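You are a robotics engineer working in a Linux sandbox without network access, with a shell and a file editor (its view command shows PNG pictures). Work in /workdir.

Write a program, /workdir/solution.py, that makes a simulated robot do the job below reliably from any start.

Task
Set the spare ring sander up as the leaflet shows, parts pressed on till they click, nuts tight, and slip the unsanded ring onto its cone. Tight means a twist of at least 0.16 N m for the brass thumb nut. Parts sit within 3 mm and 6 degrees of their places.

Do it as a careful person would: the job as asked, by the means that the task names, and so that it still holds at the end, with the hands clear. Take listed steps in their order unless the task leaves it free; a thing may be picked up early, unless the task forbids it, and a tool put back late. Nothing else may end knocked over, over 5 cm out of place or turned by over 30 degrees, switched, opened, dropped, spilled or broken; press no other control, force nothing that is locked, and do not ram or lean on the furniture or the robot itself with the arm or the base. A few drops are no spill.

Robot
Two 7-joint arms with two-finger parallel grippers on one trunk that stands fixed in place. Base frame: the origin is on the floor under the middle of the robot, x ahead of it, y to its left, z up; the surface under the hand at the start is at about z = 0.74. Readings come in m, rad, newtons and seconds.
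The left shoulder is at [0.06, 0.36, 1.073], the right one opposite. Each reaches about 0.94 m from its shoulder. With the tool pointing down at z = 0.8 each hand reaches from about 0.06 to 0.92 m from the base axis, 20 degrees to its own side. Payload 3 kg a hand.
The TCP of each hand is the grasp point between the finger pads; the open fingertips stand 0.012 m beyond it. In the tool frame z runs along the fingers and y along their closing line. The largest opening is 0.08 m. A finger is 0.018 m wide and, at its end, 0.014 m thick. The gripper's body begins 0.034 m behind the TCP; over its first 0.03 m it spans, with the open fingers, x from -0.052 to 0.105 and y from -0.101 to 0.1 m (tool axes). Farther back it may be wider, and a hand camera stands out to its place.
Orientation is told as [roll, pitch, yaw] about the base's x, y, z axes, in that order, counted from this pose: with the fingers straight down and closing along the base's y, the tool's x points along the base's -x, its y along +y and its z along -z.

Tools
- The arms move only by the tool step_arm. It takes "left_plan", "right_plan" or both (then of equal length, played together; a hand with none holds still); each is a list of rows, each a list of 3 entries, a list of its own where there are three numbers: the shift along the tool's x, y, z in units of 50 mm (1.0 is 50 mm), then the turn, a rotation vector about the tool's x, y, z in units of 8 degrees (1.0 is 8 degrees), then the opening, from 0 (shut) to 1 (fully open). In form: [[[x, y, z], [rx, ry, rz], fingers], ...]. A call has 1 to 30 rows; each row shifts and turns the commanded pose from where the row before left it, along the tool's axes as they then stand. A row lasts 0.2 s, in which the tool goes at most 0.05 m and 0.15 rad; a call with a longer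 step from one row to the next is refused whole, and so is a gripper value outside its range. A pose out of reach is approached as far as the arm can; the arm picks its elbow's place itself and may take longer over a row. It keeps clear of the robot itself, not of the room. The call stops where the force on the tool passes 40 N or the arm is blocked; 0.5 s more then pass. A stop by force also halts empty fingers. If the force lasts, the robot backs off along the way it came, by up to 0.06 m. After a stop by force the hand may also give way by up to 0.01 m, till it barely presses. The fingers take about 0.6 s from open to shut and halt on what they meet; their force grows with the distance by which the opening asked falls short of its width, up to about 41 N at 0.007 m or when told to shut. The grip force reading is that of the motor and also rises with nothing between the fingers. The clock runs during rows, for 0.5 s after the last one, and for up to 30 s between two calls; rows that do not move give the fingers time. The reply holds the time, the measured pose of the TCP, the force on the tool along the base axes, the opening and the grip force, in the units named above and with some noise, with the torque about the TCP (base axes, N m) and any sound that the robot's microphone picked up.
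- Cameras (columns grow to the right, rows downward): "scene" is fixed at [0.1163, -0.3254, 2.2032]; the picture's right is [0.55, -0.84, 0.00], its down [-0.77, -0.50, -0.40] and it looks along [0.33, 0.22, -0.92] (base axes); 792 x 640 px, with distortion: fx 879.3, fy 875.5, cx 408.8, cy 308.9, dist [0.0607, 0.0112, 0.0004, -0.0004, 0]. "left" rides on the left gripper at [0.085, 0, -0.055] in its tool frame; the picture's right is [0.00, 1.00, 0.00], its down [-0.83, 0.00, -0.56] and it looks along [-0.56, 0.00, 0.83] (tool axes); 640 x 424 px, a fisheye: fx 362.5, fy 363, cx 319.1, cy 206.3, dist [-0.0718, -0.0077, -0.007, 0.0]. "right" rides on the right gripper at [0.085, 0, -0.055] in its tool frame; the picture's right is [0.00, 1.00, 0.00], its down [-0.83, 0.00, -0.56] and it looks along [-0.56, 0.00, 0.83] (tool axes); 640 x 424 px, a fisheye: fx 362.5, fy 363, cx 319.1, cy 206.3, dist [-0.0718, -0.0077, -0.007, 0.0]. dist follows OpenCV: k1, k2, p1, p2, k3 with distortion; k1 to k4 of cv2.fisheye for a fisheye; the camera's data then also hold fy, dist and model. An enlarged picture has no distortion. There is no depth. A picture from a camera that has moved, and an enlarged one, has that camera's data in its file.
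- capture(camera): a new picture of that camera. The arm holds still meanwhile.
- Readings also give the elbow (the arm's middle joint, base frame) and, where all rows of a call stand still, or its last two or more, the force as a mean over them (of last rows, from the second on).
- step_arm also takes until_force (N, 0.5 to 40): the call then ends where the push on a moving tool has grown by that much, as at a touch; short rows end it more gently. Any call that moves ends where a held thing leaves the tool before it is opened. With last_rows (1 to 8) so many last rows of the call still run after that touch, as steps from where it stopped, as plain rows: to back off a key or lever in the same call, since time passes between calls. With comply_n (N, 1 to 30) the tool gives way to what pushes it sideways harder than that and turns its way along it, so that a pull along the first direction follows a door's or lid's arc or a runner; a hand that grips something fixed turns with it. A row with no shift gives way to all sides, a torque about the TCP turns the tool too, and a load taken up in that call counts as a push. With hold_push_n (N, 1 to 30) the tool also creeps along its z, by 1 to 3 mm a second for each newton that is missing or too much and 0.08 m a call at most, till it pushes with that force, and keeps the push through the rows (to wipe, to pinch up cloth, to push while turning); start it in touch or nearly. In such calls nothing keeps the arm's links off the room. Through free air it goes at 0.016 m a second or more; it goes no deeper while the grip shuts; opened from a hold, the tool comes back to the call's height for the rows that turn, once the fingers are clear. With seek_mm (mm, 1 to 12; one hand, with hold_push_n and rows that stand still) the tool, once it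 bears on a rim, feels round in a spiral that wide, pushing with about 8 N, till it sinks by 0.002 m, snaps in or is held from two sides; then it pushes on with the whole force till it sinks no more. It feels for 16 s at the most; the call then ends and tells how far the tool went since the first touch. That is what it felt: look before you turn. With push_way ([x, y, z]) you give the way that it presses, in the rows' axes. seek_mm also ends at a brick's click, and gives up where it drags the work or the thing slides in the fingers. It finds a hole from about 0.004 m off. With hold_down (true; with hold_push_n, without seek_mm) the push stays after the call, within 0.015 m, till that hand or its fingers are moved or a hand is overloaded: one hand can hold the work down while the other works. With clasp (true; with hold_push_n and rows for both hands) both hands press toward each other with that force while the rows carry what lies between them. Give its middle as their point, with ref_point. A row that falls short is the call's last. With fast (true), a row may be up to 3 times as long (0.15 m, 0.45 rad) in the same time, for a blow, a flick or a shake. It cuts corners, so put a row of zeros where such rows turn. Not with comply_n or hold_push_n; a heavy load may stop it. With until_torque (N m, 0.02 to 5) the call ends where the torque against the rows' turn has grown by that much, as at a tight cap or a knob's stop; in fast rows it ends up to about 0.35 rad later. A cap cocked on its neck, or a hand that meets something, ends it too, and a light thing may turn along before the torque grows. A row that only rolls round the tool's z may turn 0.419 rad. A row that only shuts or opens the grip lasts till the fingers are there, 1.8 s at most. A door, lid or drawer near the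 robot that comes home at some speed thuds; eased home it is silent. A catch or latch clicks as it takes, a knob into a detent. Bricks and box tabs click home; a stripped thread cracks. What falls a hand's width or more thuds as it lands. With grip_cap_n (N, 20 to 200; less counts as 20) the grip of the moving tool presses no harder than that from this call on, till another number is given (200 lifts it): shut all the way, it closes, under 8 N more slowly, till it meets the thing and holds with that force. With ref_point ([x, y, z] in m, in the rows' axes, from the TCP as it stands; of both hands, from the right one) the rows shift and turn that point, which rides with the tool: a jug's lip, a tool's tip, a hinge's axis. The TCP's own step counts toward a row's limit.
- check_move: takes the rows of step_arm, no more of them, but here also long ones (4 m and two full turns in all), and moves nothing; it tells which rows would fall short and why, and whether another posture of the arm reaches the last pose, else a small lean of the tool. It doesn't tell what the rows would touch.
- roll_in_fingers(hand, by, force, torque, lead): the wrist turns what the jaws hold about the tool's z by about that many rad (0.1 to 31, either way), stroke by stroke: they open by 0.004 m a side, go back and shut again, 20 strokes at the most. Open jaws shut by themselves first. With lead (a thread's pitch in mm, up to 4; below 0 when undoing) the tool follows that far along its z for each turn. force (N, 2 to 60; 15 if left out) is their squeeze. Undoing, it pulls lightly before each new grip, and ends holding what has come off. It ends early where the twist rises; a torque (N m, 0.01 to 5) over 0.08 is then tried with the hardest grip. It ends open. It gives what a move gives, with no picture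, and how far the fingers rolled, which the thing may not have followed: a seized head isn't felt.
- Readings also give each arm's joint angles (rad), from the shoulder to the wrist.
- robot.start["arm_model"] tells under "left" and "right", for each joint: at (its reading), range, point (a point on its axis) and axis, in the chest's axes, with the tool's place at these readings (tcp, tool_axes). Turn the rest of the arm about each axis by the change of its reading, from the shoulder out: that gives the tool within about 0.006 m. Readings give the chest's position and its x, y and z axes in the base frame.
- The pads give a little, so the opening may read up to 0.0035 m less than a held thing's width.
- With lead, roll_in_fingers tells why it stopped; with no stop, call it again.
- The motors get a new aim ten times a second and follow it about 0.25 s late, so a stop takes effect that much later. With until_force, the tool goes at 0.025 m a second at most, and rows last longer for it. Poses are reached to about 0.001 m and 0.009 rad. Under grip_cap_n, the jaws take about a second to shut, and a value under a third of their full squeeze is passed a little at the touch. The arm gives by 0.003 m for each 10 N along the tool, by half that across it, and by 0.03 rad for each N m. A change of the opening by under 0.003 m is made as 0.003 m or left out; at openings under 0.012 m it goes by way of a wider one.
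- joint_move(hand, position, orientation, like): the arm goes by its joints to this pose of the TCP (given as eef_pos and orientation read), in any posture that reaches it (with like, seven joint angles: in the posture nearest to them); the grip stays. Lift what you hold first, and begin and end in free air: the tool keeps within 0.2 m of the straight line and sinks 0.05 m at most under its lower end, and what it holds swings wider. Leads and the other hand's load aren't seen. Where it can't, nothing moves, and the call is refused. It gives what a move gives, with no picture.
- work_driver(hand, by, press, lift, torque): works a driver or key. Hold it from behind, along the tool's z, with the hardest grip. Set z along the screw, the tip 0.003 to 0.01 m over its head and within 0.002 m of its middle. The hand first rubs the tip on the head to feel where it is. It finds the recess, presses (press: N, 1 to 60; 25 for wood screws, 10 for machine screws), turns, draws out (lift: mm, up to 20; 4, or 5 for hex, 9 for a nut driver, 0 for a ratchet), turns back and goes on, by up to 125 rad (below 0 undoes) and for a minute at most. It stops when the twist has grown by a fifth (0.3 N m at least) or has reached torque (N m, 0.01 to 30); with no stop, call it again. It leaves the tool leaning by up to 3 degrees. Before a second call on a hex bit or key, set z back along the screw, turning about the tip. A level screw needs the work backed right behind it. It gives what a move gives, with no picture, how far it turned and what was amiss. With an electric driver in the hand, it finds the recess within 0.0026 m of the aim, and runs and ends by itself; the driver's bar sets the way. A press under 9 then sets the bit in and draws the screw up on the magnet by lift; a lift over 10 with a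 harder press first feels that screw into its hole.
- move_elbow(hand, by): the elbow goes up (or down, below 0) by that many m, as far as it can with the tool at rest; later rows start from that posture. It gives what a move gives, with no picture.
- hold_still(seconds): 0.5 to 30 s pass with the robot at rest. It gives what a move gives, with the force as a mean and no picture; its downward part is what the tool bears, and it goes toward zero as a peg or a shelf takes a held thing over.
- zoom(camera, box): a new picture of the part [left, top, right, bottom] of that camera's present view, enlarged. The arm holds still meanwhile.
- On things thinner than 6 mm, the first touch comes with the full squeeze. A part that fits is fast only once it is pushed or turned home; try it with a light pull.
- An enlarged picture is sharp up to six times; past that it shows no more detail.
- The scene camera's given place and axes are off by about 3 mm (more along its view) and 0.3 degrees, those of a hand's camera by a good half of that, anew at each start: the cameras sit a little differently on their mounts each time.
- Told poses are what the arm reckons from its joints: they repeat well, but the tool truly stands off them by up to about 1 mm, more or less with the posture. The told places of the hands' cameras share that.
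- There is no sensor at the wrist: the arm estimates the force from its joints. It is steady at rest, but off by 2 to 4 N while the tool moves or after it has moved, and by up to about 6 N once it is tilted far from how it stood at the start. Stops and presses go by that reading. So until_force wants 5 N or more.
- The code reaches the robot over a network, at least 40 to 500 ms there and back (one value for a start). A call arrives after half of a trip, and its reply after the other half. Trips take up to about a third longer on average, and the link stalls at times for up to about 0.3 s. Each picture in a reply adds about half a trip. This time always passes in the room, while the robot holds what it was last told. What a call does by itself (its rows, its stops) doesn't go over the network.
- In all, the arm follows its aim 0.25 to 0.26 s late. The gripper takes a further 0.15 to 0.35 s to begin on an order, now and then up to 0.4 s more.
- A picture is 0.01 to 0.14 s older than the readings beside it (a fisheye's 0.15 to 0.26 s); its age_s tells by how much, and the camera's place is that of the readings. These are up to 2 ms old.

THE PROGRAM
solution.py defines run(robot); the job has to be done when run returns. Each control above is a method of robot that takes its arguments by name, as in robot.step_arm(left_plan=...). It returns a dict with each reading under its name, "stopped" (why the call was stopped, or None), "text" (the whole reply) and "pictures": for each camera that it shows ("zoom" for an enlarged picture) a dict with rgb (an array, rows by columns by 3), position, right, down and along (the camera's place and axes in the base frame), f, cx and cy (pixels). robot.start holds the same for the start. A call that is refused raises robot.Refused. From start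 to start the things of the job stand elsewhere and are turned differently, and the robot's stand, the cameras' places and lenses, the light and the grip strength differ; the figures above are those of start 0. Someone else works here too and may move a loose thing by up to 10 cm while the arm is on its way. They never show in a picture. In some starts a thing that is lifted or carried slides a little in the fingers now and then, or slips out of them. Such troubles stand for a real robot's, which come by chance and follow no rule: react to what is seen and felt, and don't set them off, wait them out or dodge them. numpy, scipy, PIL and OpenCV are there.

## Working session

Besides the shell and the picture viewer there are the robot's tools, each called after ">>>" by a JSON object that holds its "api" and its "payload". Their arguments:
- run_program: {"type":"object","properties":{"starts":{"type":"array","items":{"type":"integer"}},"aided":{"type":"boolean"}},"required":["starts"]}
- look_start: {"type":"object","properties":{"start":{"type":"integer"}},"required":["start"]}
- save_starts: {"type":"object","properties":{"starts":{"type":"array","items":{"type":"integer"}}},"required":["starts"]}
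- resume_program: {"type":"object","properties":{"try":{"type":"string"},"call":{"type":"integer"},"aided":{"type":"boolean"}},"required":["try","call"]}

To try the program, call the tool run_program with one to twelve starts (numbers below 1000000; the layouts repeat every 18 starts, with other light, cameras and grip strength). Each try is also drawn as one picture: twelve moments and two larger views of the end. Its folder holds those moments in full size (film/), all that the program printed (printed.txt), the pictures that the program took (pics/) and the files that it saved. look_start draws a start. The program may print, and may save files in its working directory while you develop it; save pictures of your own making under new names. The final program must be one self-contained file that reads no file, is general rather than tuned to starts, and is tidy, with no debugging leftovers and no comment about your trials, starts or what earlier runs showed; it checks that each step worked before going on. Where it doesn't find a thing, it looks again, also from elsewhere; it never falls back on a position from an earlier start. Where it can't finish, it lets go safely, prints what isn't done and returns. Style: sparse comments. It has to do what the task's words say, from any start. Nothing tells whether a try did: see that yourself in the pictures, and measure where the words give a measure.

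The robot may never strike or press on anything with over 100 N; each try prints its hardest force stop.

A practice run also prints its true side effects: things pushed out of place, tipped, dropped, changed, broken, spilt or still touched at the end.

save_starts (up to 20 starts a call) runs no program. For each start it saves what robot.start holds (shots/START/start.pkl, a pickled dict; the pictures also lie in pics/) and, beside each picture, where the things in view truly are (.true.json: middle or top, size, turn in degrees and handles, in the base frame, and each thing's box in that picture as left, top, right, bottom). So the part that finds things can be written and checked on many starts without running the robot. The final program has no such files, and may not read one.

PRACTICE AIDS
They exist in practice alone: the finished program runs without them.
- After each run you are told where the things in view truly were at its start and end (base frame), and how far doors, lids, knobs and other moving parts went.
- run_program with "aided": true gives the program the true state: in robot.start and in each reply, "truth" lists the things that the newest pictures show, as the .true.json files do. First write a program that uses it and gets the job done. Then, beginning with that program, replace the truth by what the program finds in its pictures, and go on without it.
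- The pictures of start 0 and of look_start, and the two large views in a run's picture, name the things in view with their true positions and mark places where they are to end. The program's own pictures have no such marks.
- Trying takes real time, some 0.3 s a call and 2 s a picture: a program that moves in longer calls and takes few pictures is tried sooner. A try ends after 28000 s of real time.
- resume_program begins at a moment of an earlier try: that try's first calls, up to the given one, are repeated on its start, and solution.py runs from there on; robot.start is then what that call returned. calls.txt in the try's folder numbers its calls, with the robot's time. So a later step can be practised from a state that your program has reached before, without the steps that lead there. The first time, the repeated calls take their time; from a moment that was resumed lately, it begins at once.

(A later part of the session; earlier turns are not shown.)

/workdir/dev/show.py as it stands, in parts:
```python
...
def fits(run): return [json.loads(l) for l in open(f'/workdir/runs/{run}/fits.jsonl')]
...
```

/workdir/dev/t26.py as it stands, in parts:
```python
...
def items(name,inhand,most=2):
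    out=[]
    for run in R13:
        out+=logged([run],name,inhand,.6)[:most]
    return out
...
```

```bash
cd /workdir; cat src/b_models.py
```

```text
# ---------------------------------------------------------------- the things

BOTH = (-1, 1)
ALONG_Y = turn(-X * np.pi / 2)
AXIS = dict(at=(0, 0, 88), axes=ALONG_Y)

# The motor's frame lies on the bench under its middle; the long shaft points along +y.
STUDS = [Shape([(0, 162), (2.95, 162), (2.95, 217, -0.8), (0, 217)], at=(0, 36.5 * s, 0)) for s in BOTH]
TOP = [block((-25, -57, 140), (25, 57, 162), 1, 1),
       Shape([(0, 162), (3, 162), (3, 168.4, 0.8), (0, 168.4, 0.8)], (13.5, 20.3)),
       *(block((-3, 7.5 * s, 161), (3, 12.6 * s, 162.2)) for s in BOTH), *STUDS]
HUBS = Shape([(0, -94.7), (26.4, -94.7, 1.5), (26.4, 94.7, 1.5), (0, 94.7)], **AXIS)
SHAFT = [HUBS, Shape([(0, 94.7), (11, 94.7), (11, 111), (5.96, 111), (5.96, 183, -2), (0, 183)], **AXIS)]
STUB = [HUBS, Shape([(0, -121), (8, -121, -1.25), (8, -94.7), (0, -94.7)], **AXIS)]
BRACKETS = [block((64 * s, 73 * t - 195, 0), corner, 0.5, 0.5) for s in BOTH for t in BOTH
            for corner in ((58 * s, 52 * t - 195, 8), (39.5 * s, 79 * t - 195, 8))]
CASING = [Shape([(0, -88), (27, -88), (46, -81), (58, -70), (65, -55), (65, 55), (58, 70), (46, 81), (27, 88), (0, 88)],
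                seen=False, **AXIS),
          *(Shape([(0, -69), (9, -69), (9, 69), (0, 69)], at=(51 * s, 0, 88 + 51 * t), axes=ALONG_Y, seen=False)
            for s in BOTH for t in BOTH),
          block((-55, -50, 0), (55, 50, 40), seen=False), block((-68.5, -26, 70), (-60, 26, 106), seen=False),
          block((-63.6, -58.2, 0), (63.6, 58.2, 8.4), 2, 2), block((55, -27, 62), (91.4, 27, 116), 3, 3)]
MOTOR = [*CASING, *TOP, *SHAFT, STUB[1], *BRACKETS]
RACK = [block((-212.5, -412, 0), (-137.5, 350, 8)),
        *(block((-175 - x, y - half, 8), (-175 + x, y + half, 14)) for x, y, half in (
            (22, 305, 14.5), (18, 245, 9.5), (21, 180, 11.5), (18, 120, 9.5), (16, 55, 11.5), (14.5, -27, 13),
            (12, -119, 4), (16.5, -192, 6), (12, -260, 4), (17, -325, 9), (14, -380, 10.5)))]
# The wall, and the end of the bench where another job stands.
KEEP_OFF = [block((290, -900, 0), (400, 1200, 900)), block((-80, 555, 0), (90, 1200, 140)),
            block((80, 535, 0), (290, 1200, 275))]

# A leaflet's frame lies in the middle of its front foot.
LEAFLET = [block((54, -225, -40), (107, 225, 277), axes=turn(Y * 27 * DEG)), block((50, -225, 0), (300, 225, 90))]
LEAFLET_RIM = [Lines([(135, -210, 265), (0, -210, 0), (0, 210, 0), (135, 210, 265)])]

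HAND = [block((22, -13, -80), (110, 13, -45)), block((-22, -101, -64), (22, 101, -34)),
        block((-32, -101, -107), (32, 101, -64)), block((-52, -16, -77), (-22, 16, -41)),
        block((-25, -88, -147), (25, 88, -110)), Shape([(0, -160), (44, -160), (44, -107), (0, -107)])]
PAD = [block((-9, 0, -5), (9, 14.5, 12))]
FINGER = [*PAD, block((-10.5, 10, -34), (10.5, 26, -20)),
          block((-10.5, 5.6, -22), (10.5, 19.6, -5), axes=turn(X * 31 * DEG))]


def finger_frames(gap):
    return [pose(Y * gap / 2), pose(-Y * gap / 2, turn(Z * np.pi))]


def pad_lines(gap):
    chains = [[(8.78, 2, 10.4), (8.78, 13.8, 10.4)], [(8.78, 2, -4.83), (8.78, 9, -4.83)],
              [(8.78, 9.47, 9.9), (8.78, 9.47, -4.3)], [(8.78, 14.35, 9.7), (8.78, 14.35, -4.1)],
              [(-8.78, 2, -4.83), (-8.78, 6.5, -4.83)]]
    return [Lines(*((chain + Y * gap / MM / 2) * (1, s, 1) for chain in chains for s in BOTH))]


HAND_SKIN = np.r_[skin(HAND[:2], 11 * MM), skin(HAND[2:], 16 * MM)]
HAND_SKIN = HAND_SKIN[distance(HAND, np.eye(4), HAND_SKIN + Z * 0.5 * MM) > -0.1 * MM]
PAD_SKIN, FINGER_SKIN = skin(PAD, 4 * MM), skin(FINGER[1:], 8 * MM)
FINGER_ROOM = np.r_[np.full(len(PAD_SKIN), 1.0 * MM), np.full(len(FINGER_SKIN), 2 * MM)]
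HAND_ROOM = np.r_[FINGER_ROOM, FINGER_ROOM, np.full(len(HAND_SKIN), 4 * MM)]
SPARE = 10 * MM
PAD_FACE = np.array([(x, 0, z) for x in np.linspace(-8, 8, 9) for z in np.linspace(-4, 10, 8)]) * MM
PAD_CORNERS = np.array([(9 * s * MM, 14 * t * MM, 12 * MM, 1) for s in BOTH for t in BOTH])
HAND_CORNERS = np.array([(x, y, shape.high[2], 1) for shape in HAND[:4]
                         for x in (shape.low[0], shape.high[0]) for y in (shape.low[1], shape.high[1])])


def hand_points(gap):
    return np.vstack([*(apply(frame, np.r_[PAD_SKIN, FINGER_SKIN]) for frame in finger_frames(gap)), HAND_SKIN])


# Colours against the bench's wood: log brightness, log red/green, log blue/green; then their spreads.
BLACK = (-0.15, -0.22, 0.18), (0.45, 0.08, 0.1)
GREY = (0.5, -0.19, 0.12), (0.3, 0.06, 0.07)
STEEL = (0.7, -0.18, 0.12), (0.6, 0.09, 0.1)
WHITE = (0.88, -0.18, 0.1), (0.35, 0.07, 0.08)
RED = (-0.08, 0.33, 0.11), (0.5, 0.12, 0.12)
TAN = (0.7, -0.1, -0.07), (0.3, 0.06, 0.08)
BRASS = (0.1, 0.0, -0.7), (0.9, 0.25, 0.3)
BLUE = (0.35, -0.38, 0.21), (0.4, 0.07, 0.08)
GREEN = (0.45, -0.28, 0.12), (0.45, 0.045, 0.06)

SPINS = [Z * angle * DEG for angle in range(0, 360, 15)]
HALF_TURNS = [Z * 0, Z * np.pi]
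FLAT, ON_EDGE, ON_SIDE, UPSET = Z * 0, Y * np.pi / 2, X * np.pi / 2, X * np.pi


class Kind:
    """A sort of part. `holds` are (middle, closing axis, width) in mm, `twins` the turns that leave it alike,
    `rests` the turns in which it can lie, the handiest first; turned by `reverse` it fits as well; set down
    tilted by `rocks` degrees, it still comes to rest."""

    def __init__(self, name, shapes, colour, holds, twins=SPINS, rests=(ON_EDGE, FLAT), reverse=None, squeeze=200,
                 rocks=0):
        self.name, self.shapes, self.colour, self.reverse, self.squeeze = name, shapes, colour, reverse, squeeze
        self.rocks = turn([FLAT] + [Y * s * rocks * DEG for s in BOTH if rocks])
        self.points = skin(shapes, 6 * MM)
        self.twins = pose(axes=turn(twins))
        self.round = twins is SPINS
        self.rests, self.size = turn(rests), length(self.points, axis=1).max()
        tilts = (78, 90, 96, 106, 117) if self.size > 0.05 else range(0, 181 if reverse is None else 91, 15)
        self.postures = [turn(Z * yaw) @ axes for axes in (turn(np.outer(tilts, Y) * DEG) if self.round else self.rests)
                         for yaw in np.arange(0, 1, 1 / (1 + int((20 + 400 * self.size) * length(axes[:2, 2]))) if self.round else 1 / 36) * 2 * np.pi]
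        found = []
        for middle, closing, width in holds:
            level = np.c_[np.cross(closing, np.roll(closing, 1)), closing, np.roll(closing, 1)]
            axes = turn(np.arange(0, 360, 5)[:, None] * DEG * closing) @ level
            grips = np.vstack([pose((middle - axes @ (side, 0, depth)) * MM, axes)
                               for side in (0, 4, -4, 7, -7) for depth in (2.5, 6, 8.5, 10)])
            gaps = distance(shapes, np.eye(4), apply(grips, PAD_FACE + Y * width / 2 * MM), 2 * MM)
            touch = np.clip(1 - gaps / (1.5 * MM), 0, 1).mean(1)
            found.append((grips, np.full(len(grips), width * MM), touch))
        grips, widths, touch = (np.concatenate(each) for each in zip(*found))
        for width in set(widths):
            touch[widths == width] /= touch[widths == width].max()
        firm = touch > 0.35
        self.grips, self.widths, self.costs = grips[firm], widths[firm], 3 * (1 - touch[firm]) ** 2

    def standing(self, axes, place):
        return pose(place - Z * (self.points @ axes[2]).min(), axes)

    def lying(self, frame, level):
        """The frame in which it comes to rest on the bench from this one."""
        ups = np.vstack([self.twins[:, :3, :3] @ rest[2] for rest in self.rests]) @ frame[:3, :3].T
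        if self.round:
            ups = np.array([rest[2, 2] * frame[:3, 2] + length(rest[2, :2]) * unit(across(Z, frame[:3, 2]))
                            for rest in self.rests])
        return self.standing(turn(swing(ups[ups[:, 2].argmax()], Z)) @ frame[:3, :3], np.r_[frame[:2, 3], level])

    def set_down(self, rest, place):
        """The frames in which it may be let go to lie in that rest, and their costs."""
        twins = turn(HALF_TURNS if self.round else [FLAT])
        options = [(self.standing(turn(Z * yaw * DEG) @ rest @ rock @ twin, place), 0.3 * (k > 0))
                   for k, rock in enumerate(self.rocks) for twin in twins for yaw in range(0, 360, 30)]
        return (np.array(each) for each in zip(*options))


def disc(name, colour, radius, bore, width, *bevels):
    holds = [((0, 0, 0), Y, 2 * radius), *(((radius - 6, 0, 0), Z * s, width) for s in BOTH)]
    kind = Kind(name, [tube(radius, bore, width, *bevels)], colour, holds, reverse=UPSET, rocks=7)
    kind.costs += 2 * (kind.widths < kind.widths.max())
    return kind


CAPACITOR = Kind('capacitor', [block((-13, -20, -16), (13, 20, 16), 1.5, 1.5, 1.5)], BLACK,
                 [(middle, closing * s, width) for s in BOTH for middle, closing, width in (
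                     ((0, 0, 0), X, 26), ((0, 0, 7), X, 26), ((0, 0, 0), Z, 32), ((-5, 0, 0), Z, 32), ((0, 0, 0), Y, 40),
                     *(((6.5 * t, 0, 13 * u), Y, 40) for t in BOTH for u in BOTH),
                     *(((0, 14 * t, 13), X, 26) for t in BOTH))],
                 [FLAT], (FLAT, ON_EDGE, -ON_EDGE, ON_SIDE, -ON_SIDE, UPSET), reverse=Z * np.pi,
                 rocks=10)
COVER = Kind('capacitor cover',
             [Shape([(9.8, -21), (12.3, -21), (12.3, 21, 7), (-60, 21), (-60, 18.5), (9.8, 18.5, 4.5)], (11.1, 41.7)),
              Lines(*(circle((0, 36.5 * s, 21), 3.7) for s in BOTH))], GREY,
             [((0, 0, height), X * s, 46.8) for s in BOTH for height in (6, -8)] + [((0, 0, 0), Z * s, 42) for s in BOTH],
             HALF_TURNS, (FLAT, ON_EDGE, -ON_EDGE, UPSET))
NUT = Kind('thumb nut', [Shape([(3.3, -8), (5.3, -8), (5.3, -1.3), (12, -1.3), (12, 8, -0.62), (3.3, 8, -0.85)])],
           BRASS, [((0, 0, 3), Y, 24)], rests=(FLAT, ON_EDGE / 2, ON_EDGE, UPSET), rocks=7)
FLANGE = disc('flange', STEEL, 16.95, 6.34, 10.05)
DRUM = disc('emery drum', (RED, TAN), 26.9, 6.34, 20)
FELT = disc('felt wheel', WHITE, 23.94, 6.34, 14)
COLLAR = disc('locking collar', BLACK, 12.95, 6.22, 14)
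PAN = Kind('dust pan',
           [Shape([(-120, -18), (11, -18, 5), (11, 18, 0.8), (8.2, 18, 0.8), (8.2, -15.5, 3), (-120, -15.5)], (44, 59))],
           BLUE, [(middle, closing * s, 2.8) for s in BOTH for t in BOTH
                  for middle, closing in (((53.6 * t, 0, 8), X), ((0, 68.6 * t, 8), Y))], HALF_TURNS, [FLAT])
TAPER = Kind('steel taper',
             [Shape([(8, -67.5, -0.5), (11.6, -67.5, -0.5), (11.6, -37.5, 2), (1.55, 67.5), (0, 67.5),
                     (0, -43), (8, -43)])], STEEL, [((0, 0, height), Y, 23) for height in (-50, -44)], rests=[Y * 95 * DEG])
CONE = Kind('sandpaper cone',
            [Shape([(11.36, -55), (13, -55), (11.9, -42.4), (13.9, -42.4), (13.9, -37), (11.4, -37), (3.06, 55), (0, 55),
                    (0, 52), (1.6, 52)])], RED, [((0, 0, -42), Y, 27)], rests=[Y * 96.5 * DEG], squeeze=20)
CLAMP = disc('clamp ring', BRASS, 14.32, 11.53, 9, 0.6, 0.47)
RING = disc('unsanded ring', STEEL, 11.17, 9.66, 12.05, 0.33, 0.35)


class Seat:
    """Where a part goes, in the motor's frame and in mm: it enters along -`way` over the last `depth`, and a click
    fit stops `detent` short till it is pressed. `site` is what it is aimed at, `pocket` its place in the rack,
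    `fork` the opening that bears on its back, `aside` the side from which it has to come."""

    def __init__(self, kind, middle, way, depth, site, pocket=None, detent=0, fork=None, aside=(0, 0, 0)):
        self.kind, self.way, self.depth, self.site, self.detent = kind, way, depth * MM, site, detent * MM
        self.frame = pose(np.array(middle) * MM, turn(swing(Z, way)))
        self.pocket = pocket and pose(np.array((-175, *pocket)) * MM, self.frame[:3, :3])
        self.fork, self.aside = fork, np.array(aside) * MM


SEATS = [Seat(CAPACITOR, (0, 0, 178), Z, 6.3, TOP, detent=5, fork=0),
         Seat(COVER, (0, 0, 183), Z, 54.5, TOP),
         Seat(NUT, (0, 36.5, 218), Z, 7, STUDS),
         Seat(NUT, (0, -36.5, 218), Z, 7, STUDS),
         Seat(FLANGE, (0, 116, 88), Y, 72, SHAFT, (245, 24.8), fork=16),
         Seat(DRUM, (0, 131, 88), Y, 62, SHAFT, (305, 34.6), fork=16),
         Seat(FELT, (0, 148, 88), Y, 42, SHAFT, (180, 31.7), fork=16),
         Seat(FLANGE, (0, 160, 88), Y, 28, SHAFT, (120, 24.8), fork=16),
         Seat(COLLAR, (0, 174, 88), Y, 16, SHAFT, (55, 21), detent=1.5, fork=14),
         Seat(PAN, (0, -195, 18), Z, 8.3, BRACKETS, aside=(0, -16, 0)),
         Seat(TAPER, (0, -166, 88), -Y, 22.3, STUB, (-77.5, 19.6), detent=2, fork=0),
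         Seat(CONE, (0, -189, 88), -Y, 99.5, STUB, (-230, 21), detent=1.5, fork=0),
         Seat(CLAMP, (0, -156.5, 88), -Y, 92, STUB, (-325, 22), detent=2, fork=24),
         Seat(RING, (0, -176.5, 88), -Y, 73.5, STUB, (-380, 19), fork=20)]
```

```bash
cd /workdir; ls runs | tail -30; awk '/== carry unsanded/{f=1} f' runs/019_start53/log.txt | cut -c1-230 | head -60
```

```text
015_start28
015_start4
015_start8
015_start9
016_start30
016_start31
016_start32
016_start33
016_start34
016_start35
016_start36
016_start37
016_start38
016_start39
016_start40
016_start41
017_start39
018_start39
019_start42
019_start43
019_start44
019_start45
019_start46
019_start47
019_start48
019_start49
019_start50
019_start51
019_start52
019_start53
1374 == carry unsanded ring right 90/0 > 90/0 True 1.99
1382 fit unsanded ring [394] share 0.92 moved [0.49 -0.68 0.05] [0.00 0.00 0.01 0.00 0.00 0.00] at [562.1 -430.4 758.7] -0.02
1386 approach left -0.15 side [0.47 -0.12 -0.00] of 10 F [0.30 0.30 3.40] False
1390 gripped 21.3 for 22.3
1394 fit unsanded ring [401] share 0.95 moved [0.19 -0.11 -0.38] [0.08 0.14 -0.11 0.00 0.00 0.00] at [737.2 -313.8 827.5] 69.6
1398 approach left -0.24 side [0.29 0.00 -0.02] of 8 F [1.50 -1.00 0.90] False
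1403 approach left 29.7 side [0.07 0.00 -0.29] of 10 F [-0.70 -1.90 1.50] True
1405 approach left 29.6 side [0.00 0.00 0.00] of 10 F [-0.80 -1.00 1.40] True
1411 STOPPED stopped in row 3 (right hand): it sank and bears again, or is held from two sides; the commanded pose is now the measured one
1411 felt 24.0 [-0.56 -24.0 0.08]
1413 approach left 25.5 side [0.10 0.00 -0.10] of 10 F [0.60 -0.50 1.10] True
1415 approach left 25.3 side [-0.10 -0.00 0.00] of 10 F [1.40 -0.70 1.60] True
1420 STOPPED stopped in row 3 (right hand): it sank and bears again, or is held from two sides; the commanded pose is now the measured one
1420 felt 23.5 [-0.06 -23.5 -0.02]
1421 approach left 24.8 side [-0.10 -0.00 0.10] of 10 F [0.10 0.40 1.70] True
1423 approach left 24.7 side [0.00 0.00 0.00] of 10 F [-0.60 -0.30 1.90] True
1423 fit unsanded ring [412] share 0.95 moved [0.89 -0.10 2.13] [0.06 -1.87 -0.06 -0.00 -0.00 0.00] at [737.1 -250.9 825.0] 68.3
1428 HEARD [heard: pop]
1428 fit unsanded ring [414] share 0.61 moved [-1.78 -0.25 0.15] [0.24 4.47 -0.16 -0.00 -0.01 -0.00] at [738.0 -312.8 825.4] 70.5
1428 fit unsanded ring [414] share 0.72 moved [-2.93 -0.26 0.68] [0.26 13.5 0.11 -0.00 -0.00 -0.00] at [738.0 -312.5 825.2] 74.2
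1433 approach left -0.17 side [-0.16 0.00 -0.54] of 8 F [0.80 -1.60 -0.10] False
1444 STOPPED stopped in row 3 (right hand): it sank and bears again, or is held from two sides; the commanded pose is now the measured one
1444 felt 0.53 [-0.61 -0.53 0.56]
1444 fit unsanded ring [418] share 0.93 moved [0.10 -0.19 0.54] [0.16 0.04 -0.06 -0.00 -0.00 0.00] at [736.6 -227.5 827.0] 68.4
1444 in 0.57 clicks -1
1448 fit unsanded ring [421] share 0.97 moved [-0.12 -0.57 0.56] [0.29 -0.13 -0.00 -0.00 -0.00 -0.00] at [737.0 -228.1 827.4] 68.4
1448 proud 1.22 fast False
```

```bash
cd /workdir; cat > dev/t50.py <<'E'
import json,glob,collections,numpy as np
d=collections.defaultdict(list)
for f in sorted(glob.glob('../runs/01[69]_start*/fits.jsonl')):
    for l in open(f):
        j=json.loads(l)
        if j['sigma']==[3,3,.5,0,0,3]: d[j['name']].append((round(j['share'],2),f.split('/')[2][-2:]))
for k,v in d.items(): print(k,len(v),sorted(v)[:14])
E
cd dev; python t50.py; cat ed.py; cat build.py; cat sm.py
```

```text
capacitor 70 [(0.13, '40'), (0.27, '46'), (0.61, '38'), (0.76, '47'), (0.76, '49'), (0.79, '39'), (0.79, '44'), (0.79, '52'), (0.8, '42'), (0.81, '34'), (0.85, '43'), (0.86, '37'), (0.88, '31'), (0.88, '45')]
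steel taper 40 [(0.5, '39'), (0.5, '51'), (0.51, '45'), (0.54, '45'), (0.55, '46'), (0.56, '32'), (0.57, '45'), (0.58, '44'), (0.58, '50'), (0.6, '38'), (0.61, '30'), (0.61, '32'), (0.62, '32'), (0.62, '32')]
capacitor cover 24 [(0.11, '41'), (0.75, '39'), (0.76, '36'), (0.77, '31'), (0.77, '35'), (0.77, '37'), (0.77, '38'), (0.77, '45'), (0.78, '32'), (0.78, '51'), (0.8, '49'), (0.8, '53'), (0.81, '47'), (0.81, '48')]
thumb nut 64 [(0.0, '45'), (0.0, '45'), (0.0, '45'), (0.08, '50'), (0.64, '38'), (0.76, '36'), (0.85, '35'), (0.86, '42'), (0.87, '37'), (0.9, '40'), (0.9, '50'), (0.91, '34'), (0.91, '49'), (0.91, '52')]
flange 42 [(0.89, '36'), (0.9, '32'), (0.9, '33'), (0.9, '36'), (0.91, '30'), (0.91, '32'), (0.91, '34'), (0.91, '42'), (0.91, '53'), (0.92, '31'), (0.92, '31'), (0.92, '34'), (0.92, '35'), (0.92, '37')]
emery drum 21 [(0.88, '51'), (0.9, '36'), (0.9, '43'), (0.9, '44'), (0.9, '49'), (0.9, '50'), (0.91, '31'), (0.91, '41'), (0.91, '52'), (0.91, '53'), (0.92, '35'), (0.92, '38'), (0.92, '40'), (0.92, '48')]
felt wheel 21 [(0.83, '51'), (0.85, '31'), (0.85, '36'), (0.86, '33'), (0.86, '44'), (0.86, '48'), (0.86, '50'), (0.86, '53'), (0.87, '30'), (0.87, '32'), (0.87, '35'), (0.87, '38'), (0.87, '43'), (0.88, '34')]
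locking collar 21 [(0.83, '31'), (0.83, '35'), (0.84, '33'), (0.84, '36'), (0.84, '44'), (0.84, '51'), (0.84, '53'), (0.85, '32'), (0.85, '41'), (0.85, '49'), (0.85, '52'), (0.86, '43'), (0.86, '48'), (0.87, '30')]
dust pan 23 [(0.16, '35'), (0.7, '48'), (0.82, '47'), (0.88, '35'), (0.88, '52'), (0.9, '30'), (0.92, '41'), (0.94, '32'), (0.94, '43'), (0.95, '40'), (0.96, '34'), (0.96, '36'), (0.97, '33'), (0.97, '38')]
sandpaper cone 22 [(0.11, '32'), (0.14, '50'), (0.71, '47'), (0.73, '37'), (0.74, '32'), (0.75, '35'), (0.76, '42'), (0.76, '44'), (0.77, '30'), (0.77, '48'), (0.78, '31'), (0.78, '38'), (0.78, '51'), (0.78, '53')]
clamp ring 20 [(0.85, '31'), (0.88, '32'), (0.88, '36'), (0.88, '51'), (0.88, '53'), (0.89, '34'), (0.89, '41'), (0.89, '43'), (0.89, '47'), (0.89, '49'), (0.9, '35'), (0.91, '33'), (0.91, '42'), (0.92, '38')]
unsanded ring 19 [(0.87, '47'), (0.88, '32'), (0.88, '41'), (0.88, '42'), (0.88, '51'), (0.89, '34'), (0.89, '38'), (0.9, '33'), (0.9, '44'), (0.91, '30'), (0.91, '31'), (0.91, '35'), (0.91, '37'), (0.92, '40')]
def sub(f,a,b):
    f='/workdir/src/'+f; s=open(f).read(); assert s.count(a)==1,(f,a,s.count(a)); open(f,'w').write(s.replace(a,b))
def between(f,a,b,new):
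    f='/workdir/src/'+f; s=open(f).read(); assert s.count(a)==1,(a,s.count(a)); i=s.index(a); j=s.index(b,i+len(a)) if b else len(s); open(f,'w').write(s[:i]+new+s[j:])
"""build.py [final] [NAME=value ...] -> solution.py"""
import glob, sys, re
s=''.join(open(f).read() for f in sorted(glob.glob('/workdir/src/?_*.py')))
if 'final' in sys.argv:
    out=[]; lines=s.split('\n')
    for k,l in enumerate(lines):
        if l.endswith('#DEV'): continue
        if k and lines[k-1].endswith(':  #DEV') and lines[k-1].lstrip().startswith('if not KEEP_ON'): l=l[4:]
        out.append(l)
    s='\n'.join(out).rstrip('\n')+'\n'
else:
    s+=''.join(a+'\n' for a in sys.argv[1:] if '=' in a)
compile(s,'solution.py','exec'); open('/workdir/solution.py','w').write(s); print(len(s.split('\n')),'lines')
"""sm.py RUNPREFIX: per start, last proud/fast of each click part, nut torque stops"""
import sys,glob,re
for d in sorted(glob.glob(f'/workdir/runs/{sys.argv[1]}_*'),key=lambda d:int(d.split('start')[1])):
    out={}; cur=None; n=0; snaps=0; pops=0; thuds=0; presses={}
    for l in open(d+'/log.txt'):
        m=re.match(r'\d+ == carry (.*?) (left|right)',l)
        if m: cur=m[1].split()[-1] if 'clamp' not in m[1] else 'clamp'
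        if '== press' in l: presses[cur]=presses.get(cur,0)+1
        m=re.match(r'\d+ proud (\S+) fast (\w+)',l)
        if m: out[cur]=(float(m[1]),m[2][0])
        n+='rolled the twist' in l
        if 'HEARD' in l: snaps+=l.count('snap'); pops+=l.count('pop'); thuds+=l.count('thud')
    print(d.split('start')[1],' '.join(f"{k[:5]} {v[0]:.1f}{v[1] if k in ('capacitor','collar','taper','cone') or k=='clamp' else ''}{'*'*presses.get(k,0)}" for k,v in out.items()),'| nuts',n,'snaps',snaps,'pops',pops,'thuds',thuds)
```

```bash
cd /workdir; ls runs/019_start45/film | head -20; grep -n "forearm" runs/019_start45/calls.log | head -3 | cut -c1-420; grep -c "forearm" runs/0*/calls.log | grep -v ":0"; grep -h -o "stopped in row[^;]*;" runs/01[69]*/calls.log | sed 's/row [0-9]*//; s/[0-9.]\+/N/g' | sort | uniq -c | sort -rn | head -20
```

```text
00_0s.png
01_45s.png
02_71s.png
03_140s.png
04_185s.png
05_263s.png
06_330s.png
07_459s.png
08_660s.png
09_946s.png
10_1109s.png
11_1273s.png
361:822 276 l [824.0 166.6 792.9] -154/-4 F [-1.00 0.70 -0.40] op 33.1 q [0.13 1.29 0.26 0.71 -0.20 1.21 -2.40] room 0.28 elbow [-3.67 -13.8 3.05] W 2039 [left joints allow a turn about the tool's z of: [1.222, -4.712] the left forearm leant on something, up to 44 N hardest press of base, trunk or arm so far: 43 N stopped in row 3 (left hand): the arm was blocked (forearm on something outside); the commanded pose is 
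362:829 277 l [746.8 6.80 1013.9] -76/-5 F [0.90 0.60 -0.40] op 80.0 q [0.37 0.79 0.15 1.06 -0.05 1.25 -0.83] room 1.54 elbow [-5.87 -12.0 0.70] W 2053 [left joints allow a turn about the tool's z of: [2.967, -3.142] the left forearm leant on something, up to 9 N hardest press of base, trunk or arm so far: 43 N]
370:841 283 l [823.6 168.6 790.0] -154/-4/-1 F [-0.80 0.10 0.50] op 33.6 q [0.11 1.28 0.27 0.75 -0.21 1.18 -2.40] room 0.37 elbow [-3.61 -15.8 3.30] W 2079 [left joints allow a turn about the tool's z of: [1.222, -4.712] the left forearm leant on something, up to 41 N hardest press of base, trunk or arm so far: 43 N stopped in row 3 (left hand): the arm was blocked (forearm on something outside); the commanded pose i
runs/019_start45/calls.log:26
     62 stopped in  (left hand): the force on the tool changed by as much as was asked;
     58 stopped in  (right hand): the force on the tool changed by as much as was asked;
     22 stopped in  (left hand): the force on the tool passed its limit at N N (the readings are from after the stop);
     21 stopped in  (left hand): it sank and bears again, or is held from two sides;
     14 stopped in  (left hand): the arm was blocked (forearm on something outside);
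      6 stopped in  (right hand): it sank and bears again, or is held from two sides;
      6 stopped in  (left hand): the held thing left the tool;
      1 stopped in  (right hand): the force on the tool passed its limit at N N (the readings are from after the stop);
```

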